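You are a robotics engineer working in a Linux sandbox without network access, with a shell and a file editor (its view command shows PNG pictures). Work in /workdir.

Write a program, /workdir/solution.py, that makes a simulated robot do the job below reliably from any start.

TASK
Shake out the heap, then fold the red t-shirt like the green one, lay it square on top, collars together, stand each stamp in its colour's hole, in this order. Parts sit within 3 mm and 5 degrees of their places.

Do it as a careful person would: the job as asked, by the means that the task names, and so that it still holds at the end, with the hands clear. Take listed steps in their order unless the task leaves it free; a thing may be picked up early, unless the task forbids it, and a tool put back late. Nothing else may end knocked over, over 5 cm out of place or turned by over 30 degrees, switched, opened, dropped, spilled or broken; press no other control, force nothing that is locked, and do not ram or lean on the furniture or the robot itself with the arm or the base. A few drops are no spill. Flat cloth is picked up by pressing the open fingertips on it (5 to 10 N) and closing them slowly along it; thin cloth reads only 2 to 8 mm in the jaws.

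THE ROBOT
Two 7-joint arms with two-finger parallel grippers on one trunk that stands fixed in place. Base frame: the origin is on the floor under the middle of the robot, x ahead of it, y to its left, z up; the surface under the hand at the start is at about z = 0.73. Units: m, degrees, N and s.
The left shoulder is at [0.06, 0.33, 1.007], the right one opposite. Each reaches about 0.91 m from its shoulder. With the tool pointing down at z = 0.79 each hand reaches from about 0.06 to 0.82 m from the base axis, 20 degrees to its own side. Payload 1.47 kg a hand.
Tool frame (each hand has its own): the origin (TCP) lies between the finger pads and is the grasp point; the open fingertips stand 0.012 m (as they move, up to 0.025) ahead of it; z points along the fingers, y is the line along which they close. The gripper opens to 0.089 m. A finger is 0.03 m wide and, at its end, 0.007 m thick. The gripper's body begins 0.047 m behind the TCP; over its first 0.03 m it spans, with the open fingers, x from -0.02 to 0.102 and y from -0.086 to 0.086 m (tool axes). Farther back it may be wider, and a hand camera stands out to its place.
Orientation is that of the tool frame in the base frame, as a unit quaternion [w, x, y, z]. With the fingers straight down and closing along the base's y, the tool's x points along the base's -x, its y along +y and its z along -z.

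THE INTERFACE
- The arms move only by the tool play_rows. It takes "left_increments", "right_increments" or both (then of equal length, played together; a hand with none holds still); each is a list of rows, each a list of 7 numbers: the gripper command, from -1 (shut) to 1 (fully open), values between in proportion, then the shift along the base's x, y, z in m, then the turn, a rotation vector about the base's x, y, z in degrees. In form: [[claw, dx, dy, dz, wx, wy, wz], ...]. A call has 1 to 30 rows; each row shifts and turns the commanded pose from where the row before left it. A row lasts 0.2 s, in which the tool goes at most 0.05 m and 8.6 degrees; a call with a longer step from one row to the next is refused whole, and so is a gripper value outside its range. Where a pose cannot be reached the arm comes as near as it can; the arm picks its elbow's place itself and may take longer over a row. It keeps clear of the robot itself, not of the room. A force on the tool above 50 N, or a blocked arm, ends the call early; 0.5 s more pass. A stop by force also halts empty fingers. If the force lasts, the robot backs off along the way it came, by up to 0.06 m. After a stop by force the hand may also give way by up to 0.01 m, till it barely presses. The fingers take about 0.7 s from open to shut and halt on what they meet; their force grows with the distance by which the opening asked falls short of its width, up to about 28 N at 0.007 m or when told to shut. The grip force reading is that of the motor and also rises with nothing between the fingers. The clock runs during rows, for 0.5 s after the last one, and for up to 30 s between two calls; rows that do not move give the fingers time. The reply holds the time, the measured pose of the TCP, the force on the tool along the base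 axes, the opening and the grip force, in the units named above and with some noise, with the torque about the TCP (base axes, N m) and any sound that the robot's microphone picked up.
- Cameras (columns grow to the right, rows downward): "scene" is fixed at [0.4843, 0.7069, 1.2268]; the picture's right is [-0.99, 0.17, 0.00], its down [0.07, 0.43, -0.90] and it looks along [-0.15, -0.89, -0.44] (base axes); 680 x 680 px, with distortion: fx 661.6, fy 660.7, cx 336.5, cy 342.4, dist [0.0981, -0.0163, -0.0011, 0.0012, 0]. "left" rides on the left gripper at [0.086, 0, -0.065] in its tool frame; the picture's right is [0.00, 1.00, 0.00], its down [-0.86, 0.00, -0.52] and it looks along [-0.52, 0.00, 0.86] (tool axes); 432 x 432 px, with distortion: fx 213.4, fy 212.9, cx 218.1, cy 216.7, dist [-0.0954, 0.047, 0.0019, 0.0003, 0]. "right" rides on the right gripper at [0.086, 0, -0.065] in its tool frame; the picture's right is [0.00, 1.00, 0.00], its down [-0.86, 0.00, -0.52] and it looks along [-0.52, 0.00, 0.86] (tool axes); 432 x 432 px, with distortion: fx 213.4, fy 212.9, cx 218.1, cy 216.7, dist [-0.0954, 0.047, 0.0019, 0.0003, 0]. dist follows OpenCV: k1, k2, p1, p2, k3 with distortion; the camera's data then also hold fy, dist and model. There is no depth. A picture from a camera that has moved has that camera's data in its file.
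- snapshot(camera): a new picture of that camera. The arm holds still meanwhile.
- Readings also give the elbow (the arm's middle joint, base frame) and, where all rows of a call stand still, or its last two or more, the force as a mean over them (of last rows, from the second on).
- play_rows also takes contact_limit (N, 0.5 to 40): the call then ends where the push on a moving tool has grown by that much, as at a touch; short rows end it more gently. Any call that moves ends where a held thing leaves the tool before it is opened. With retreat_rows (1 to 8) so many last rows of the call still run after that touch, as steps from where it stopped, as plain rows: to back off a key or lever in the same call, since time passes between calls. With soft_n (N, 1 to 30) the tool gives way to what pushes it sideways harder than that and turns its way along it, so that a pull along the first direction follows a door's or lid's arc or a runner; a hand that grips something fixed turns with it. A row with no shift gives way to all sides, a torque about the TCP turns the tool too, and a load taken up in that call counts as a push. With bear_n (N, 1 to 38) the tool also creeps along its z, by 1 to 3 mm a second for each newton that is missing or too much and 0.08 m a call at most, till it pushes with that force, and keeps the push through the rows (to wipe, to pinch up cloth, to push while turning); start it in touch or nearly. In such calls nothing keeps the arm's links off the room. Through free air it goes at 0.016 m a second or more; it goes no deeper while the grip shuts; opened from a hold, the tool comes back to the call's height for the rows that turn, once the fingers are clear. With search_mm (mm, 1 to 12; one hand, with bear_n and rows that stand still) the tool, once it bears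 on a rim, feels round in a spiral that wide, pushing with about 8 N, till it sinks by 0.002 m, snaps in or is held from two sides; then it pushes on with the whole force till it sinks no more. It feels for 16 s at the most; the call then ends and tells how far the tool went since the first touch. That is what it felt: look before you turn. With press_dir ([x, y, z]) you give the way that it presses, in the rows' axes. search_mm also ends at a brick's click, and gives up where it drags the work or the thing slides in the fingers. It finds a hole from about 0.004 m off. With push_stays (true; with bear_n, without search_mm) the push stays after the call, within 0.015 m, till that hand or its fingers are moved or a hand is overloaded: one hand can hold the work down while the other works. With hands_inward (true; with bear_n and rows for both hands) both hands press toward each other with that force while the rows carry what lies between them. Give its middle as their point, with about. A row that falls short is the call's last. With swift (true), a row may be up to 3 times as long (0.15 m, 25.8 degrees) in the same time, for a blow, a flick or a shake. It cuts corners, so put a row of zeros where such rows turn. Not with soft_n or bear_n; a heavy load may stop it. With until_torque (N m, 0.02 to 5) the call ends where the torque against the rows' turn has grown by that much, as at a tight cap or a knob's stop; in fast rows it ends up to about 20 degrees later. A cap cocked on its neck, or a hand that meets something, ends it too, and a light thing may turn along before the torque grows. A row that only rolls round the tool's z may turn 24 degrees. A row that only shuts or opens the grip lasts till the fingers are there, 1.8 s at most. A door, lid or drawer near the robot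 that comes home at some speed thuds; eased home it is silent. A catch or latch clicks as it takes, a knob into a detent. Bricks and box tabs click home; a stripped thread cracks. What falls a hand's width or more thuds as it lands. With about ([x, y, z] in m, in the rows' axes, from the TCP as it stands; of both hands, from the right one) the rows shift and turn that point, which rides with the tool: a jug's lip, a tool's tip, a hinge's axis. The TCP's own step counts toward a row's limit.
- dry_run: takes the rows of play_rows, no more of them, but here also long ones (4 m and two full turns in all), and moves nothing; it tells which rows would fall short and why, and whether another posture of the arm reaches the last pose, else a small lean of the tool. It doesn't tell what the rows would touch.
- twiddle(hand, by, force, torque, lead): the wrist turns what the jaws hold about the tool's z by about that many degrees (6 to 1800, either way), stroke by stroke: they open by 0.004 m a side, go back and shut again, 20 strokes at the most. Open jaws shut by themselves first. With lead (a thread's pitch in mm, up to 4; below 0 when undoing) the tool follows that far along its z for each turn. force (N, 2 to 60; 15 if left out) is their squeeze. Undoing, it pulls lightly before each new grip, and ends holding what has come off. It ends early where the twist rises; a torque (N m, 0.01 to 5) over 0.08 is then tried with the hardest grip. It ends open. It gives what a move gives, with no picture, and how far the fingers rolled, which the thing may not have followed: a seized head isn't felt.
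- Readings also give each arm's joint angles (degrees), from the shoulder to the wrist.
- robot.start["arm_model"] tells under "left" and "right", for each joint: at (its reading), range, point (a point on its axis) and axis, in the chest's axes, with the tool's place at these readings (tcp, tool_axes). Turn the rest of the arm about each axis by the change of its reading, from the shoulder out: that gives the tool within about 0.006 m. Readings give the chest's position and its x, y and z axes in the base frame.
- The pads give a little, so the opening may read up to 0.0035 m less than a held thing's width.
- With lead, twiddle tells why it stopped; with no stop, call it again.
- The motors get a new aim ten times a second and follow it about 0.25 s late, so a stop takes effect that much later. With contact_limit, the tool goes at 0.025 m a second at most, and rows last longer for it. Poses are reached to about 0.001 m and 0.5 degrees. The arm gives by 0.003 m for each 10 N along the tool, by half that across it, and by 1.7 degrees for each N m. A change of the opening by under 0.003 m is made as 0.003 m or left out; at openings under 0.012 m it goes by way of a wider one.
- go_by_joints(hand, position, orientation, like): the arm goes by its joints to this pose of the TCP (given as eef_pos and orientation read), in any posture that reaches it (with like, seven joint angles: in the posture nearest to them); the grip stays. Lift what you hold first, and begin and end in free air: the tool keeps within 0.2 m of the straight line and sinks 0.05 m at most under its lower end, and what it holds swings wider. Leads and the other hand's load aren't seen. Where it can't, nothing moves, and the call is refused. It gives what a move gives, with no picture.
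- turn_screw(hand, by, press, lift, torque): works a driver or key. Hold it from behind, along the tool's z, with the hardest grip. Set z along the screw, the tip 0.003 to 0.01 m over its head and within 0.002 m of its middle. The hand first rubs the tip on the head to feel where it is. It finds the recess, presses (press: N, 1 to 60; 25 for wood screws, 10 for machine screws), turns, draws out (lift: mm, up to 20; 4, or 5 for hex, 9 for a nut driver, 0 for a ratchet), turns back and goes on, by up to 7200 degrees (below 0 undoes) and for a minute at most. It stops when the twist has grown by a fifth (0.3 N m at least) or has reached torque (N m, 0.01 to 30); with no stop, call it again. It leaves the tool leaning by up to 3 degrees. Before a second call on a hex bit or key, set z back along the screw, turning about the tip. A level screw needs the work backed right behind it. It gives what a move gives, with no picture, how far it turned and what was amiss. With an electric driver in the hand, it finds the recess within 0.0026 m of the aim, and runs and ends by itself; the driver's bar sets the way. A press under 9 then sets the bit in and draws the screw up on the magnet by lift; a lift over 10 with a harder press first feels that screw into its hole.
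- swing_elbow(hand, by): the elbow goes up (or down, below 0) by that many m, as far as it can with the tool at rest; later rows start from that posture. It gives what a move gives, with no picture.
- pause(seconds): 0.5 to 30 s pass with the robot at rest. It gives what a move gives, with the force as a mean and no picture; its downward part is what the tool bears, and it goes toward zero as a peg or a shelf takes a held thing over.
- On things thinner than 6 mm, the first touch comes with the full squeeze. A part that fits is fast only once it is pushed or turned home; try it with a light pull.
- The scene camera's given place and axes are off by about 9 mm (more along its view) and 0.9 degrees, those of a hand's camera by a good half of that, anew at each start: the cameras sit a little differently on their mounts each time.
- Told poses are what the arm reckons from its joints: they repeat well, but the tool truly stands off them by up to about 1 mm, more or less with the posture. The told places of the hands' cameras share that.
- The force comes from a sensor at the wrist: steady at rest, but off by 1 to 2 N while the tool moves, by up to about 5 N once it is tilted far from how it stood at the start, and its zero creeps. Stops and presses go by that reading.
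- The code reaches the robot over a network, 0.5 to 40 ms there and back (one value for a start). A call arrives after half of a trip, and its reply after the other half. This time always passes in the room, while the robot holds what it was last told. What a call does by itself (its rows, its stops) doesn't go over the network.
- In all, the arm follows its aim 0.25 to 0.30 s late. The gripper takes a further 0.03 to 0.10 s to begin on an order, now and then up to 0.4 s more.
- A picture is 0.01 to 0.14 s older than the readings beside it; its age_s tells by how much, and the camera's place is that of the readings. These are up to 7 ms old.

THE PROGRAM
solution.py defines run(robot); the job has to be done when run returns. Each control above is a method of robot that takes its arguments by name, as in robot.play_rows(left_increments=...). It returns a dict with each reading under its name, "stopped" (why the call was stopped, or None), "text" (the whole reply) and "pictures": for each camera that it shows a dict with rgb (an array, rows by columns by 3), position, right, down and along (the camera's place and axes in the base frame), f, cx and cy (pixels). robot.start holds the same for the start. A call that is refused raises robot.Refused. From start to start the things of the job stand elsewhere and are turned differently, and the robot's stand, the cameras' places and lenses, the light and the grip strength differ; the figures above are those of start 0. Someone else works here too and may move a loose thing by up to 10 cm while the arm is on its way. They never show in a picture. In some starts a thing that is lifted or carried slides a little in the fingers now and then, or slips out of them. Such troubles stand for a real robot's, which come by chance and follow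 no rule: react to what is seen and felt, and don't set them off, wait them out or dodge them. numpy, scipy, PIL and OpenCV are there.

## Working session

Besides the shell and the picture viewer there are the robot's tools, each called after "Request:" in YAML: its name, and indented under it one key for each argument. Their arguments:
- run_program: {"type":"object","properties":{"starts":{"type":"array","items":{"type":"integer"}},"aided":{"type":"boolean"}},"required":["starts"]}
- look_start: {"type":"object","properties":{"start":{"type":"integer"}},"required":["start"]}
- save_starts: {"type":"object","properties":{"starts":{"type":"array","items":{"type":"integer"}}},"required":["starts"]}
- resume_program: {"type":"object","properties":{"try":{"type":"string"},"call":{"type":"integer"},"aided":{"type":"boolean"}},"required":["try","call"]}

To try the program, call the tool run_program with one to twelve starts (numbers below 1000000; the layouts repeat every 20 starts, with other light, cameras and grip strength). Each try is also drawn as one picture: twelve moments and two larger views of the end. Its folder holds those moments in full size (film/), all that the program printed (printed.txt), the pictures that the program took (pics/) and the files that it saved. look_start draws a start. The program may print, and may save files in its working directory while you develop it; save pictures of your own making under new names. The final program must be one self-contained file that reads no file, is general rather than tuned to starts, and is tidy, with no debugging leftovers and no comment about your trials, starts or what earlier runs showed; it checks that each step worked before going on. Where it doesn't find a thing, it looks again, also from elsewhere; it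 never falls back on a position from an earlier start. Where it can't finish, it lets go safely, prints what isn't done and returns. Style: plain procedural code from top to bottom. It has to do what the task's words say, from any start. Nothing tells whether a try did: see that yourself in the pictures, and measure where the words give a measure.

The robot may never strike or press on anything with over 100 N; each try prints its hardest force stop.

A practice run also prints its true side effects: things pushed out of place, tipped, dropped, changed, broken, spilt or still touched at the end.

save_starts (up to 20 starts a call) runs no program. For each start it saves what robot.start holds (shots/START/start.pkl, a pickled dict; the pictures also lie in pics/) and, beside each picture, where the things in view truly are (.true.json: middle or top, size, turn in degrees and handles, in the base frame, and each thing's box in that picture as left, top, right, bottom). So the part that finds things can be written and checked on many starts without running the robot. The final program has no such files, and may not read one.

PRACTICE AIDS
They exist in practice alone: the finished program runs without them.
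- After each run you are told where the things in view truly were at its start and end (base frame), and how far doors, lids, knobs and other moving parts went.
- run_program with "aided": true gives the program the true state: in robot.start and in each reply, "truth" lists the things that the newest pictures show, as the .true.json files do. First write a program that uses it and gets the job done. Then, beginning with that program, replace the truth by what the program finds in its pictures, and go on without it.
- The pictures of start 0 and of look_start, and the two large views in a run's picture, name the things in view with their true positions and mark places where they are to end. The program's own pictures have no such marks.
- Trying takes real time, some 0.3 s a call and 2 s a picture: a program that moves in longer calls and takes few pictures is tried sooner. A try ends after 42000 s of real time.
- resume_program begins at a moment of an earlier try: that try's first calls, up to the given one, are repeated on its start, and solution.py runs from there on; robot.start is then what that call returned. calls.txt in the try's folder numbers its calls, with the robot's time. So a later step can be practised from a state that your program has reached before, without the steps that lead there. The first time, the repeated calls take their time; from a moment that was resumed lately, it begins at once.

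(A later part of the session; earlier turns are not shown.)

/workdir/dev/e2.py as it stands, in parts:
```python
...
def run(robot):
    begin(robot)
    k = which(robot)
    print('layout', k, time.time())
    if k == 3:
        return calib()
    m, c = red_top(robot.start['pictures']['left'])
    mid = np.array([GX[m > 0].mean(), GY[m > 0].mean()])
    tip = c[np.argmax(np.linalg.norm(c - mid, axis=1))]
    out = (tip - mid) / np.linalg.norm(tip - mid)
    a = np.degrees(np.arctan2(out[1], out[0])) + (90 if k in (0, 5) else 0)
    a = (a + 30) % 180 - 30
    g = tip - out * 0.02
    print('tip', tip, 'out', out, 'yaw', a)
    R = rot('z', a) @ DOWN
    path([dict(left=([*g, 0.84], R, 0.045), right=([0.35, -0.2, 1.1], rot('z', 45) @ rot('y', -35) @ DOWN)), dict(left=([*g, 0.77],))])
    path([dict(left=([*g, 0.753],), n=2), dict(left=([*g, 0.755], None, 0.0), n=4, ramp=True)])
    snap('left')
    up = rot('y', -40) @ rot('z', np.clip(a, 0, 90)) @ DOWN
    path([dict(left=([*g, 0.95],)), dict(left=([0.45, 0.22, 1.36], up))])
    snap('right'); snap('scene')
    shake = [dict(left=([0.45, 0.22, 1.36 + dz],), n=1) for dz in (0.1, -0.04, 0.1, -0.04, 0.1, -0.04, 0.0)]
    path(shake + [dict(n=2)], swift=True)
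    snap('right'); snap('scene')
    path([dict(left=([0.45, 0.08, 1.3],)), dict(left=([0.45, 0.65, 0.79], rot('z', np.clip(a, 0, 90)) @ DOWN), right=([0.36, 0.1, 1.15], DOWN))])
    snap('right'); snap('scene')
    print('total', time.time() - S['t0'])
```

```bash
cd /workdir; sed -i "s/a = (a + 30) % 180 - 30/a = (a + 15) % 180 - 15/; s/right=(\[0.35, -0.2, 1.1\], rot('z', 45) @ rot('y', -35) @ DOWN)/right=([0.42, -0.14, 1.1], rot('z', 85) @ rot('y', -55) @ DOWN)/" dev/e2.py; cat dev/base.py dev/ids.py dev/e2.py > solution.py; grep -n "0.42, -0.14" solution.py | cut -c1-80
```

```text
136:    path([dict(left=([*g, 0.84], R, 0.045), right=([0.42, -0.14, 1.1], rot('
```

Request:
run_program:
  starts: [0,1,5,11,3]
  aided: true

```text
start 0: the program ran to its end; ended at 25 s after 12 calls; force stops 0; side effects: red tee is still touched; picture: runs/004_start0/film.png
truly, at the start (base frame, m): red t-shirt middle [0.429, 0.168, 0.758], its own corners (two of the hem, then the upper outer ends) [[0.465, 0.223, 0.732], [0.373, 0.222, 0.732], [0.338, 0.201, 0.731], [0.52, 0.186, 0.731]], the middle of its top edge [0.379, 0.08, 0.732], 20% lying open; red peg stamp middle [0.68, -0.219, 0.758], turned -70.0 degrees; orange peg stamp middle [0.627, -0.098, 0.758], turned -68.0 degrees; yellow peg stamp middle [0.665, -0.285, 0.758], turned -101.0 degrees; green peg stamp middle [0.601, -0.187, 0.758], turned -107.0 degrees; blue peg stamp middle [0.586, -0.362, 0.758], turned -116.0 degrees; purple peg stamp middle [0.552, -0.259, 0.758], turned -94.0 degrees; folded green t-shirt middle [0.367, -0.268, 0.744], turned -91.0 degrees; gift tray middle [0.367, -0.245, 0.742], turned -90.0 degrees
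truly, at the end (base frame, m): red t-shirt middle [0.459, 0.438, 0.755], its own corners (two of the hem, then the upper outer ends) [[0.438, 0.213, 0.731], [0.491, 0.27, 0.742], [0.468, 0.549, 0.737], [0.4, 0.387, 0.731]], the middle of its top edge [0.427, 0.581, 0.8], 37% lying open; red peg stamp middle [0.68, -0.219, 0.758], turned -70.0 degrees; orange peg stamp middle [0.627, -0.098, 0.758], turned -68.0 degrees; yellow peg stamp middle [0.665, -0.285, 0.758], turned -101.0 degrees; green peg stamp middle [0.601, -0.187, 0.758], turned -107.0 degrees; blue peg stamp middle [0.586, -0.362, 0.758], turned -116.0 degrees; purple peg stamp middle [0.552, -0.259, 0.758], turned -94.0 degrees
8 stop=None l [0.3754 0.085  0.7697] off=[ 0.9564 -0.6575 -0.3   ] w=0.0448 F=[-0.2, 0.0, 1.1] J=[24.9, 9.8, 12.4, 143.5, -4.0, 27.2, 2.2] r [ 0.4201 -0.1414  1.0995] off=[ 0.1 -1.4 -0.5] w=0.0888 F=[-0.5, 0.1, 0.2] J=[-43.6, -32.0, 33.2, 133.1, 70.1, 92.7, 69.6]
play n=6 t=12.1 real=244.9 stop=None l [0.3784 0.0827 0.7618] off=[ 3.9564 -2.9575  6.8   ] w=0.0064 F=[-0.6, 0.0, 16.2] J=[25.7, 11.5, 11.5, 143.4, -6.2, 25.0, 4.0]
snap left
    open 0.21 own [[0.459, 0.216, 0.732], [0.367, 0.212, 0.732], [0.331, 0.189, 0.731], [0.517, 0.179, 0.731]] neck [0.376, 0.078, 0.732] mid [0.423, 0.156, 0.753] top 0.802
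play n=13 t=15.3 real=78.6 stop=None l [0.4467 0.2221 1.3523] off=[-3.3  2.1 -7.7] w=0.004 F=[0.5, -0.6, -0.3] J=[26.7, -27.5, -1.2, 93.8, -17.2, 78.0, -66.0]
snap right
    open 0.11 own [[0.456, 0.203, 0.932], [0.515, 0.235, 0.967], [0.483, 0.279, 1.186], [0.424, 0.244, 1.077]] neck [0.446, 0.235, 1.309] mid [0.478, 0.224, 1.157] top 1.349
snap scene
    open 0.12 own [[0.457, 0.204, 0.932], [0.515, 0.235, 0.967], [0.482, 0.279, 1.186], [0.424, 0.244, 1.077]] neck [0.446, 0.235, 1.309] mid [0.478, 0.223, 1.157] top 1.349
play n=9 t=19.9 real=117.6 stop=None l [0.4498 0.2193 1.36  ] off=[-0.2 -0.7  0. ] w=0.004 F=[0.1, -0.3, -0.1] J=[26.2, -26.3, -0.6, 91.7, -17.2, 78.5, -66.3]
snap right
    open 0.12 own [[0.454, 0.185, 0.941], [0.505, 0.217, 0.974], [0.481, 0.274, 1.193], [0.419, 0.232, 1.085]] neck [0.449, 0.23, 1.315] mid [0.474, 0.215, 1.164] top 1.357
snap scene
    open 0.12 own [[0.454, 0.186, 0.941], [0.505, 0.217, 0.974], [0.481, 0.274, 1.193], [0.419, 0.232, 1.085]] neck [0.449, 0.23, 1.315] mid [0.475, 0.215, 1.163] top 1.357
play n=20 t=24.9 real=110.3 stop=None l [0.4497 0.5782 0.853 ] off=[ -0.3 -71.8  63. ] w=0.004 F=[0.1, -0.6, -0.1] J=[29.5, 11.7, -63.5, 131.9, 20.9, 39.9, -139.1] r [0.3689 0.0646 1.1422] off=[  8.9 -35.4  -7.8] w=0.0888 F=[0.1, 0.0, 0.0] J=[-84.7, -79.5, 38.6, 85.0, 88.4, 135.3, 175.4]
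   > right hand out of reach, approached as far as the arm can: row 18 (row 18: joint 7 at its end (1 is at the shoulder); short by 0.005 m and 2.0 degrees)
snap right
    open 0.37 own [[0.438, 0.213, 0.731], [0.491, 0.27, 0.742], [0.468, 0.549, 0.737], [0.4, 0.387, 0.731]] neck [0.427, 0.581, 0.8] mid [0.459, 0.438, 0.755] top 0.846
snap scene
    open 0.37 own [[0.438, 0.213, 0.731], [0.491, 0.27, 0.742], [0.468, 0.549, 0.737], [0.4, 0.387, 0.731]] neck [0.427, 0.581, 0.8] mid [0.459, 0.438, 0.755] top 0.846
total 580.1041464805603

start 1: the program ran to its end; ended at 19 s after 12 calls; force stops 0; side effects: red tee is still touched; picture: runs/004_start1/film.png
truly, at the start (base frame, m): red t-shirt middle [0.419, 0.15, 0.758], its own corners (two of the hem, then the upper outer ends) [[0.406, 0.085, 0.732], [0.491, 0.122, 0.732], [0.515, 0.154, 0.731], [0.341, 0.099, 0.731]], the middle of its top edge [0.431, 0.251, 0.732], 20% lying open; red peg stamp middle [0.674, -0.138, 0.758], turned -116.0 degrees; orange peg stamp middle [0.596, -0.18, 0.758], turned -115.0 degrees; yellow peg stamp middle [0.611, -0.41, 0.758], turned -53.0 degrees; green peg stamp middle [0.647, -0.181, 0.758], turned -102.0 degrees; blue peg stamp middle [0.67, -0.327, 0.758], turned -118.0 degrees; purple peg stamp middle [0.574, -0.279, 0.758], turned -124.0 degrees; folded green t-shirt middle [0.367, -0.268, 0.744], turned -91.0 degrees; gift tray middle [0.367, -0.245, 0.742], turned -90.0 degrees
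truly, at the end (base frame, m): red t-shirt middle [0.451, 0.521, 0.766], its own corners (two of the hem, then the upper outer ends) [[0.488, 0.513, 0.732], [0.452, 0.492, 0.731], [0.453, 0.386, 0.731], [0.485, 0.547, 0.818]], the middle of its top edge [0.507, 0.432, 0.735], 21% lying open; red peg stamp middle [0.674, -0.138, 0.758], turned -116.0 degrees; orange peg stamp middle [0.596, -0.18, 0.758], turned -115.0 degrees; green peg stamp middle [0.647, -0.181, 0.758], turned -102.0 degrees; blue peg stamp middle [0.67, -0.327, 0.758], turned -118.0 degrees; purple peg stamp middle [0.574, -0.279, 0.758], turned -124.0 degrees
one l [0.3616 0.068  0.7697] off=[-0.3086 -0.0682 -0.3   ] w=0.0448 F=[-0.2, 0.0, -0.5] J=[32.3, 9.6, 8.3, 143.8, -3.1, 26.7, -83.4] r [ 0.4203 -0.1401  1.1   ] off=[ 0.3 -0.1 -0. ] w=0.0888 F=[-0.3, -0.6, 0.1] J=[-44.2, -32.3, 33.6, 133.2, 70.6, 93.0, 69.6]
play n=6 t=6.6 real=88.9 stop=None l [0.3631 0.0667 0.7585] off=[ 1.1914 -1.3682  3.5   ] w=0.0036 F=[-1.7, 0.9, 8.4] J=[32.5, 11.9, 8.0, 143.2, -4.3, 25.2, -82.3]
snap left
    open 0.19 own [[0.407, 0.083, 0.732], [0.492, 0.122, 0.732], [0.515, 0.155, 0.731], [0.36, 0.083, 0.731]] neck [0.431, 0.251, 0.732] mid [0.419, 0.144, 0.756] top 0.8
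play n=14 t=10.0 real=100.4 stop=None l [0.45   0.2202 1.3597] off=[-0.   0.2 -0.3] w=0.0031 F=[0.3, -0.2, -0.7] J=[23.6, -26.8, 0.3, 92.4, -15.2, 77.4, -104.2]
snap right
    open 0.11 own [[0.548, 0.261, 1.188], [0.486, 0.318, 1.113], [0.468, 0.278, 1.033], [0.487, 0.184, 1.306]] neck [0.54, 0.263, 1.127] mid [0.487, 0.249, 1.228] top 1.364
snap scene
    open 0.11 own [[0.548, 0.261, 1.188], [0.486, 0.318, 1.113], [0.468, 0.277, 1.033], [0.487, 0.184, 1.306]] neck [0.54, 0.263, 1.127] mid [0.487, 0.249, 1.228] top 1.364
play n=9 t=14.4 real=98.2 stop=None l [0.4496 0.2196 1.3592] off=[-0.4 -0.4 -0.8] w=0.0031 F=[-0.3, 0.1, -0.7] J=[23.0, -26.9, 0.8, 92.6, -14.9, 77.2, -104.3]
snap right
    open 0.11 own [[0.538, 0.261, 1.182], [0.466, 0.305, 1.108], [0.452, 0.258, 1.03], [0.486, 0.182, 1.307]] neck [0.529, 0.252, 1.122] mid [0.48, 0.243, 1.226] top 1.363
snap scene
    open 0.11 own [[0.538, 0.261, 1.182], [0.466, 0.305, 1.108], [0.452, 0.258, 1.03], [0.486, 0.182, 1.307]] neck [0.529, 0.252, 1.122] mid [0.48, 0.243, 1.226] top 1.363
play n=20 t=18.8 real=117.3 stop=None l [0.45   0.5791 0.8533] off=[  0.  -70.9  63.3] w=0.0031 F=[-0.1, 0.0, -0.3] J=[24.5, 10.5, -58.5, 131.6, 18.5, 40.1, -173.8] r [0.369  0.0643 1.1423] off=[  9.  -35.7  -7.7] w=0.0888 F=[-0.2, 0.0, 0.0] J=[-82.8, -78.2, 40.4, 85.5, 86.1, 133.0, 175.5]
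   > right hand out of reach, approached as far as the arm can: row 18 (row 18: joint 7 at its end (1 is at the shoulder); short by 0.006 m and 2.0 degrees)
snap right
    open 0.21 own [[0.488, 0.513, 0.732], [0.452, 0.492, 0.731], [0.453, 0.386, 0.731], [0.485, 0.547, 0.818]] neck [0.507, 0.432, 0.735] mid [0.451, 0.521, 0.766] top 0.845
snap scene
    open 0.21 own [[0.488, 0.513, 0.732], [0.452, 0.492, 0.731], [0.453, 0.386, 0.731], [0.485, 0.547, 0.818]] neck [0.507, 0.432, 0.735] mid [0.451, 0.521, 0.766] top 0.845
total 431.9572732448578

start 5: the program ran to its end; ended at 24 s after 12 calls; force stops 0; side effects: red tee is still touched; picture: runs/004_start5/film.png
truly, at the start (base frame, m): red t-shirt middle [0.438, 0.165, 0.757], its own corners (two of the hem, then the upper outer ends) [[0.446, 0.172, 0.731], [0.389, 0.158, 0.731], [0.35, 0.149, 0.732], [0.527, 0.186, 0.731]], the middle of its top edge [0.338, 0.204, 0.733], 24% lying open; red peg stamp middle [0.622, -0.308, 0.758], turned -60.0 degrees; orange peg stamp middle [0.607, -0.135, 0.758], turned -109.0 degrees; yellow peg stamp middle [0.672, -0.285, 0.758], turned -65.0 degrees; green peg stamp middle [0.663, -0.197, 0.758], turned -120.0 degrees; blue peg stamp middle [0.659, -0.378, 0.758], turned -113.0 degrees; purple peg stamp middle [0.618, -0.256, 0.758], turned -79.0 degrees; folded green t-shirt middle [0.367, -0.268, 0.744], turned -91.0 degrees; gift tray middle [0.367, -0.245, 0.742], turned -90.0 degrees
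truly, at the end (base frame, m): red t-shirt middle [0.455, 0.461, 0.759], its own corners (two of the hem, then the upper outer ends) [[0.511, 0.332, 0.731], [0.426, 0.306, 0.732], [0.422, 0.45, 0.784], [0.39, 0.448, 0.733]], the middle of its top edge [0.45, 0.594, 0.827], 29% lying open; red peg stamp middle [0.622, -0.308, 0.758], turned -60.0 degrees; orange peg stamp middle [0.607, -0.135, 0.758], turned -109.0 degrees; yellow peg stamp middle [0.672, -0.285, 0.758], turned -65.0 degrees; green peg stamp middle [0.663, -0.197, 0.758], turned -120.0 degrees; blue peg stamp middle [0.659, -0.378, 0.758], turned -113.0 degrees; purple peg stamp middle [0.618, -0.256, 0.758], turned -79.0 degrees
5 real=17.2 stop=None l [0.318  0.1681 0.7707] off=[0.1011 0.1079 0.7   ] w=0.045 F=[0.2, -0.1, 0.2] J=[18.5, -5.4, 14.4, 162.6, 3.6, 22.9, -66.1] r [ 0.4199 -0.1396  1.0997] off=[-0.1  0.4 -0.3] w=0.0887 F=[0.6, -0.2, 0.4] J=[-29.2, -28.6, 23.2, 133.9, 66.1, 85.6, 72.3]
play n=6 t=11.1 real=240.5 stop=None l [0.3201 0.1668 0.7583] off=[ 2.2011 -1.1921  3.3   ] w=0.0059 F=[0.6, 0.1, 6.3] J=[17.9, -2.1, 14.6, 162.6, 1.2, 19.0, -64.2]
snap left
    open 0.24 own [[0.445, 0.173, 0.732], [0.386, 0.156, 0.731], [0.343, 0.148, 0.731], [0.524, 0.188, 0.731]] neck [0.324, 0.197, 0.731] mid [0.428, 0.167, 0.753] top 0.807
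play n=13 t=14.3 real=65.2 stop=None l [0.4502 0.2206 1.3608] off=[0.2 0.6 0.8] w=0.0047 F=[0.3, 0.0, -1.2] J=[12.8, -26.9, 6.3, 92.3, -9.5, 76.6, -77.4]
snap right
    open 0.11 own [[0.546, 0.284, 0.952], [0.475, 0.266, 0.967], [0.439, 0.167, 1.177], [0.437, 0.297, 1.096]] neck [0.46, 0.238, 1.341] mid [0.484, 0.249, 1.157] top 1.36
snap scene
    open 0.11 own [[0.546, 0.285, 0.952], [0.475, 0.266, 0.967], [0.438, 0.167, 1.178], [0.437, 0.297, 1.096]] neck [0.46, 0.238, 1.342] mid [0.484, 0.249, 1.157] top 1.36
play n=9 t=18.8 real=102.5 stop=None l [0.4498 0.2203 1.3609] off=[-0.2  0.3  0.9] w=0.0047 F=[-0.1, 0.0, -0.9] J=[11.1, -27.1, 7.3, 92.4, -8.6, 76.4, -78.0]
snap right
    open 0.1 own [[0.525, 0.259, 0.942], [0.462, 0.253, 0.965], [0.429, 0.176, 1.179], [0.423, 0.279, 1.094]] neck [0.46, 0.238, 1.341] mid [0.476, 0.242, 1.155] top 1.361
snap scene
    open 0.1 own [[0.525, 0.259, 0.942], [0.462, 0.253, 0.965], [0.429, 0.176, 1.179], [0.423, 0.279, 1.094]] neck [0.46, 0.238, 1.341] mid [0.476, 0.242, 1.155] top 1.36
play n=20 t=23.9 real=124.3 stop=None l [0.4503 0.5771 0.8551] off=[  0.3 -72.9  65.1] w=0.0043 F=[-0.1, -0.4, -0.4] J=[7.2, 6.7, -40.6, 132.1, 11.1, 39.0, -137.4] r [0.3674 0.064  1.1425] off=[  7.4 -36.   -7.5] w=0.0887 F=[0.5, -0.5, -0.4] J=[-82.1, -77.8, 40.9, 85.7, 85.3, 132.5, 175.3]
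   > right hand out of reach, approached as far as the arm can: row 18 (row 18: joint 7 at its end (1 is at the shoulder); short by 0.006 m and 2.0 degrees)
snap right
    open 0.29 own [[0.511, 0.332, 0.731], [0.426, 0.306, 0.732], [0.422, 0.45, 0.784], [0.39, 0.448, 0.733]] neck [0.45, 0.594, 0.827] mid [0.455, 0.461, 0.759] top 0.855
snap scene
    open 0.29 own [[0.511, 0.332, 0.731], [0.426, 0.306, 0.732], [0.422, 0.45, 0.784], [0.39, 0.448, 0.733]] neck [0.45, 0.594, 0.827] mid [0.455, 0.461, 0.759] top 0.855
total 559.0935549736023

start 11: the program ran to its end; ended at 19 s after 12 calls; force stops 0; side effects: red tee is still touched; picture: runs/004_start11/film.png
truly, at the start (base frame, m): red t-shirt middle [0.425, 0.143, 0.757], its own corners (two of the hem, then the upper outer ends) [[0.431, 0.135, 0.731], [0.424, 0.193, 0.731], [0.42, 0.233, 0.732], [0.434, 0.052, 0.731]], the middle of its top edge [0.477, 0.237, 0.733], 24% lying open; red peg stamp middle [0.642, -0.193, 0.758], turned -119.0 degrees; orange peg stamp middle [0.634, -0.13, 0.758], turned -114.0 degrees; yellow peg stamp middle [0.673, -0.276, 0.758], turned -63.0 degrees; green peg stamp middle [0.557, -0.136, 0.758], turned -91.0 degrees; blue peg stamp middle [0.663, -0.346, 0.758], turned -88.0 degrees; purple peg stamp middle [0.57, -0.201, 0.758], turned -114.0 degrees; folded green t-shirt middle [0.367, -0.268, 0.744], turned -91.0 degrees; gift tray middle [0.367, -0.245, 0.742], turned -90.0 degrees
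truly, at the end (base frame, m): red t-shirt middle [0.455, 0.449, 0.763], its own corners (two of the hem, then the upper outer ends) [[0.433, 0.375, 0.779], [0.406, 0.325, 0.733], [0.431, 0.346, 0.731], [0.451, 0.602, 0.824]], the middle of its top edge [0.476, 0.475, 0.75], 30% lying open; red peg stamp middle [0.642, -0.193, 0.758], turned -119.0 degrees; orange peg stamp middle [0.634, -0.13, 0.758], turned -114.0 degrees; yellow peg stamp middle [0.673, -0.276, 0.758], turned -63.0 degrees; green peg stamp middle [0.557, -0.136, 0.758], turned -91.0 degrees; blue peg stamp middle [0.663, -0.346, 0.758], turned -88.0 degrees; purple peg stamp middle [0.57, -0.201, 0.758], turned -114.0 degrees
 l [0.4535 0.0321 0.7708] off=[ 1.0142 -1.1248  0.8   ] w=0.0447 F=[0.0, -0.2, 0.3] J=[36.7, 22.6, 0.4, 123.3, -0.2, 34.0, -36.7] r [ 0.4205 -0.1401  1.1002] off=[ 0.5 -0.1  0.2] w=0.0888 F=[-1.0, -0.3, -1.4] J=[-25.9, -27.8, 20.8, 133.9, 65.2, 84.1, 72.8]
play n=6 t=6.9 real=72.8 stop=None l [0.4541 0.0314 0.7571] off=[ 1.6142 -1.8248  2.1   ] w=0.0063 F=[-0.1, -0.7, 4.4] J=[36.8, 24.4, 0.4, 123.3, -0.6, 32.0, -36.5]
snap left
    open 0.24 own [[0.431, 0.135, 0.731], [0.424, 0.193, 0.731], [0.421, 0.233, 0.732], [0.446, 0.055, 0.731]] neck [0.478, 0.235, 0.733] mid [0.425, 0.142, 0.756] top 0.806
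play n=14 t=10.3 real=99.1 stop=None l [0.4516 0.2195 1.3604] off=[ 1.6 -0.5  0.4] w=0.0063 F=[1.2, -0.2, -0.3] J=[34.4, -26.5, -5.6, 91.5, -20.5, 79.0, -64.2]
snap right
    open 0.13 own [[0.435, 0.186, 1.086], [0.417, 0.285, 0.934], [0.462, 0.307, 0.926], [0.468, 0.243, 1.338]] neck [0.528, 0.254, 1.135] mid [0.462, 0.261, 1.133] top 1.358
snap scene
    open 0.13 own [[0.436, 0.186, 1.085], [0.417, 0.285, 0.933], [0.461, 0.307, 0.926], [0.467, 0.243, 1.338]] neck [0.527, 0.254, 1.135] mid [0.462, 0.261, 1.132] top 1.358
play n=9 t=14.8 real=97.8 stop=None l [0.4513 0.2199 1.3602] off=[ 1.3 -0.1  0.2] w=0.0063 F=[0.8, 0.0, -0.5] J=[35.1, -26.7, -6.0, 91.8, -21.1, 78.9, -63.7]
snap right
    open 0.12 own [[0.455, 0.181, 1.088], [0.41, 0.262, 0.929], [0.447, 0.292, 0.922], [0.467, 0.244, 1.338]] neck [0.522, 0.24, 1.134] mid [0.459, 0.25, 1.131] top 1.358
snap scene
    open 0.12 own [[0.455, 0.181, 1.087], [0.411, 0.262, 0.928], [0.448, 0.292, 0.922], [0.467, 0.244, 1.337]] neck [0.522, 0.24, 1.134] mid [0.459, 0.25, 1.131] top 1.358
play n=20 t=19.3 real=106.2 stop=None l [0.451  0.5783 0.8539] off=[  1.  -71.7  63.9] w=0.0061 F=[0.2, 0.0, -0.1] J=[78.7, -14.6, -111.4, 131.7, -17.0, 39.6, -110.9] r [0.3704 0.0649 1.1417] off=[ 10.4 -35.1  -8.3] w=0.0888 F=[0.3, -0.3, -0.3] J=[-85.6, -80.2, 37.7, 84.9, 89.5, 136.0, 175.5]
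   > right hand out of reach, approached as far as the arm can: row 18 (row 18: joint 7 at its end (1 is at the shoulder); short by 0.006 m and 2.0 degrees)
snap right
    open 0.3 own [[0.433, 0.375, 0.779], [0.406, 0.325, 0.733], [0.431, 0.346, 0.731], [0.451, 0.602, 0.824]] neck [0.476, 0.475, 0.75] mid [0.455, 0.449, 0.763] top 0.851
snap scene
    open 0.3 own [[0.433, 0.375, 0.779], [0.406, 0.325, 0.733], [0.431, 0.346, 0.731], [0.451, 0.602, 0.824]] neck [0.476, 0.475, 0.75] mid [0.455, 0.449, 0.763] top 0.851
total 402.3776025772095

start 3: the program ran to its end; ended at 202 s after 78 calls; force stops 0; side effects: none; picture: runs/004_start3/film.png
truly, at the start (base frame, m): red t-shirt middle [0.426, 0.15, 0.758], its own corners (two of the hem, then the upper outer ends) [[0.455, 0.091, 0.732], [0.5, 0.171, 0.732], [0.5, 0.211, 0.731], [0.394, 0.062, 0.731]], the middle of its top edge [0.375, 0.238, 0.732], 20% lying open; red peg stamp middle [0.61, -0.211, 0.758], turned -121.0 degrees; orange peg stamp middle [0.632, -0.151, 0.758], turned -101.0 degrees; yellow peg stamp middle [0.666, -0.366, 0.758], turned -96.0 degrees; green peg stamp middle [0.634, -0.105, 0.758], turned -56.0 degrees; blue peg stamp middle [0.66, -0.218, 0.758], turned -57.0 degrees; purple peg stamp middle [0.549, -0.267, 0.758], turned -120.0 degrees; folded green t-shirt middle [0.367, -0.268, 0.744], turned -91.0 degrees; gift tray middle [0.367, -0.245, 0.742], turned -90.0 degrees
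truly, at the end (base frame, m): red t-shirt middle [0.426, 0.15, 0.758], its own corners (two of the hem, then the upper outer ends) [[0.455, 0.091, 0.732], [0.5, 0.171, 0.732], [0.5, 0.211, 0.731], [0.394, 0.062, 0.731]], the middle of its top edge [0.375, 0.238, 0.732], 20% lying open; red peg stamp middle [0.61, -0.211, 0.758], turned -121.0 degrees; orange peg stamp middle [0.632, -0.151, 0.758], turned -101.0 degrees; yellow peg stamp middle [0.666, -0.366, 0.758], turned -96.0 degrees; green peg stamp middle [0.634, -0.105, 0.758], turned -56.0 degrees; blue peg stamp middle [0.66, -0.218, 0.758], turned -57.0 degrees; purple peg stamp middle [0.549, -0.267, 0.758], turned -120.0 degrees; gift tray middle [0.367, -0.245, 0.742], turned -90.0 degrees; folded green t-shirt middle [0.367, -0.268, 0.744], turned -91.0 degrees
, 0.732], [0.5, 0.171, 0.732], [0.5, 0.211, 0.731], [0.394, 0.062, 0.731]] neck [0.375, 0.238, 0.732] mid [0.426, 0.15, 0.758] top 0.803
play n=7 t=193.8 real=1.4 stop=None r [ 0.3997 -0.1504  0.9198] off=[-0.3 -0.4 -0.2] w=0.0888 F=[-0.1, 0.2, -0.3] J=[-76.9, -97.4, 60.6, 131.1, 75.8, 117.0, 100.3]
snap right
    open 0.2 own [[0.455, 0.091, 0.732], [0.5, 0.171, 0.732], [0.5, 0.211, 0.731], [0.394, 0.062, 0.731]] neck [0.375, 0.238, 0.732] mid [0.426, 0.15, 0.758] top 0.803
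play n=12 t=196.4 real=2.2 stop=None r [ 0.3997 -0.1359  0.9199] off=[-0.3 -5.9 -0.1] w=0.0888 F=[-0.7, 0.3, -0.4] J=[-89.2, -115.9, 48.6, 129.3, 86.9, 137.0, 175.5]
   > right hand out of reach, approached as far as the arm can: row 10 (row 10: joint 2, 7 at its end (1 is at the shoulder); short by 0.003 m and 8.0 degrees)
snap right
    open 0.2 own [[0.455, 0.091, 0.732], [0.5, 0.171, 0.732], [0.5, 0.211, 0.731], [0.394, 0.062, 0.731]] neck [0.375, 0.238, 0.732] mid [0.426, 0.15, 0.758] top 0.803
play n=6 t=198.2 real=1.5 stop=None r [ 0.3649 -0.1297  0.8511] off=[ 4.9 -6.7 11.1] w=0.0888 F=[-0.4, 0.2, -0.5] J=[-69.4, -115.7, 65.2, 140.2, 89.6, 125.2, 138.3]
   > right hand out of reach, approached as far as the arm can: row 6 (row 6: the arm would meet the robot's body; short by 0.012 m and 7.0 degrees)
snap right
    open 0.2 own [[0.455, 0.091, 0.732], [0.5, 0.171, 0.732], [0.5, 0.211, 0.731], [0.394, 0.062, 0.731]] neck [0.375, 0.238, 0.732] mid [0.426, 0.15, 0.758] top 0.803
play n=3 t=199.4 real=1.0 stop=None r [ 0.4807 -0.1227  0.8402] off=[0.7 0.3 0.2] w=0.0888 F=[-0.5, 0.1, -0.4] J=[-84.3, -96.7, 74.6, 119.6, 87.9, 107.0, 156.5]
snap right
    open 0.2 own [[0.455, 0.091, 0.732], [0.5, 0.171, 0.732], [0.5, 0.211, 0.731], [0.394, 0.062, 0.731]] neck [0.375, 0.238, 0.732] mid [0.426, 0.15, 0.758] top 0.803
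play n=4 t=200.8 real=1.2 stop=None r [ 0.55   -0.2501  0.9509] off=[ 0.  -0.1  0.9] w=0.0888 F=[-0.1, 0.4, 0.1] J=[-115.4, -80.4, 69.2, 94.4, 71.8, 118.0, 143.8]
snap right
    open 0.2 own [[0.455, 0.091, 0.732], [0.5, 0.171, 0.732], [0.5, 0.211, 0.731], [0.394, 0.062, 0.731]] neck [0.375, 0.238, 0.732] mid [0.426, 0.15, 0.758] top 0.803
play n=3 t=201.9 real=0.9 stop=None r [ 0.6001 -0.1995  0.87  ] off=[0.1 0.5 0. ] w=0.0888 F=[-0.5, 0.2, -0.3] J=[-109.8, -89.0, 75.0, 98.3, 86.5, 104.5, 151.4]
snap right
    open 0.2 own [[0.455, 0.091, 0.732], [0.5, 0.171, 0.732], [0.5, 0.211, 0.731], [0.394, 0.062, 0.731]] neck [0.375, 0.238, 0.732] mid [0.426, 0.15, 0.758] top 0.803
```

```bash
cd /workdir; ls runs; for d in runs/00[4-9]*; do echo == $d; grep -E "^layout|^total" $d/printed.txt; done
```

```text
002_start1
003_start0
004_start0
004_start1
004_start11
004_start3
004_start5
== runs/004_start0
layout 0 1798768437.4229898
total 580.1041464805603
== runs/004_start1
layout 1 1798768435.7043278
total 431.9572732448578
== runs/004_start11
layout 11 1798768437.7532568
total 402.3776025772095
== runs/004_start3
layout 3 1798768435.6960664
== runs/004_start5
layout 5 1798768436.7205954
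total 559.0935549736023
```

```bash
cd /workdir; cat > dev/sheet.py <<'EOF'
import sys, glob, cv2, numpy as np
def sheet(rows, out, sz=330, gain=1.5):
    n = max(len(r) for r in rows)
    R = []
    for r in rows:
        ims = []
        for f in r:
            im = cv2.imread(f) if isinstance(f, str) else f
            s = sz / max(im.shape[:2])
            im = cv2.resize(im, None, fx=s, fy=s, interpolation=cv2.INTER_AREA if s < 1 else cv2.INTER_CUBIC)
            pad = np.zeros((sz, sz, 3), np.uint8); pad[:im.shape[0], :im.shape[1]] = np.clip(im * (gain if isinstance(f, str) else 1.0), 0, 255)[:sz, :sz]
            if isinstance(f, str):
                p = f.split('/'); cv2.putText(pad, p[1].split('_')[-1][5:] + ':' + p[-1][:-4], (3, 14), 0, 0.45, (0, 255, 255))
            ims.append(pad)
        ims += [np.zeros((sz, sz, 3), np.uint8)] * (n - len(ims))
        R.append(np.hstack(ims))
    cv2.imwrite(out, np.vstack(R))
if __name__ == '__main__':
    rows = [[f for f in sorted(glob.glob(d + '/pics/*.png')) if '/000_' not in f] for d in sys.argv[1:]]
    sheet(rows, 'tmp/a.png', 280)
EOF
python3 dev/sheet.py runs/004_start0 runs/004_start1 runs/004_start5 runs/004_start11; grep TOUCH runs/004_start3/printed.txt; grep -A1 "^play" runs/004_start0/printed.txt | head -3 | cut -c1-300;  head -8 runs/004_start3/printed.txt | cut -c1-250
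```

```text
TOUCH left 0.0888 [0.3491, 0.4207, 0.7424] [0.6, -0.2, 0.6] 0.0888
TOUCH right 0.0888 [0.2825, -0.0806, 0.9716] [-0.2, 0.3, -0.3] 0.0888
TOUCH left 0.06 [0.35, 0.4194, 0.751] [0.3, -0.2, 0.4] 0.06
TOUCH right 0.06 [0.2826, -0.0804, 0.9705] [0.0, 0.1, -0.2] 0.06
TOUCH left 0.04 [0.3496, 0.4199, 0.7541] [0.4, -0.2, 0.4] 0.0401
TOUCH right 0.04 [0.2827, -0.0804, 0.9705] [0.0, 0.1, -0.5] 0.0401
TOUCH left 0.025 [0.3501, 0.4195, 0.7553] [0.1, -0.2, 0.0] 0.0247
TOUCH right 0.025 [0.2827, -0.0804, 0.9705] [-0.3, 0.1, -0.4] 0.0247
TOUCH left 0.0 [0.3497, 0.4204, 0.7544] [0.4, 0.3, 0.1] 0.0
TOUCH right 0.0 [0.2827, -0.0804, 0.9705] [-0.4, 0.1, -0.5] 0.0
play n=19 t=4.4 real=20.8 stop=None l [0.3754 0.085  0.7697] off=[ 0.9564 -0.6575 -0.3   ] w=0.0448 F=[-0.2, 0.0, 1.1] J=[24.9, 9.8, 12.4, 143.5, -4.0, 27.2, 2.2] r [ 0.4201 -0.1414  1.0995] off=[ 0.1 -1.4 -0.5] w=0.0888 F=[-0.5, 0.1, 0.2] J=[-43.6, -32.0, 33.2, 133.1, 70.1, 92.7, 69.6]
play n=6 t=12.1 real=244.9 stop=None l [0.3784 0.0827 0.7618] off=[ 3.9564 -2.9575  6.8   ] w=0.0064 F=[-0.6, 0.0, 16.2] J=[25.7, 11.5, 11.5, 143.4, -6.2, 25.0, 4.0]
snap left
layout 3 1798768435.6960664
play n=8 t=3.7 real=2.5 stop=None l [0.3551 0.3758 0.9683] off=[  5.1 -44.2  18.3] w=0.0888 F=[0.6, -0.3, 0.3] J=[28.4, -40.9, -31.1, 146.7, -21.0, 71.1, -169.1] r [ 0.2827 -0.0807  0.9724] off=[ 32.7 -60.7  22.4] w=0.0888 F=[-0.1, 0.1, -0.3] J=[-78.
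   > right hand out of reach, approached as far as the arm can: row 7 (row 7: the arm would meet the robot's body; short by 0.024 m and 0.0 degrees)
play n=8 t=6.7 real=1.8 stop=None l [0.3489 0.4194 0.7647] off=[-1.1 -0.6 -0.3] w=0.0888 F=[0.1, -0.2, 0.2] J=[56.9, -17.9, -83.1, 160.7, -41.0, 27.7, -168.3]
play n=18 t=10.0 real=2.6 stop=stopped in row 14 (left hand): the force on the tool changed by as much as was asked; the commanded pose now lies on the row's line, as far along as the tool got l [0.3492 0.4207 0.7424] off=[-0.8  0.7 12.4] w=0.0888 F=
   > stopped in row 14 (left hand): the force on the tool changed by as much as was asked; the commanded pose now lies on the row's line, as far along as the tool got
TOUCH left 0.0888 [0.3491, 0.4207, 0.7424] [0.6, -0.2, 0.6] 0.0888
play n=1 t=11.9 real=0.7 stop=None l [0.3489 0.4192 0.7698] off=[-1.1 -0.8 -0.2] w=0.0888 F=[0.3, -0.6, -0.2] J=[57.2, -25.0, -84.2, 159.6, -49.6, 33.5, -162.0]
```

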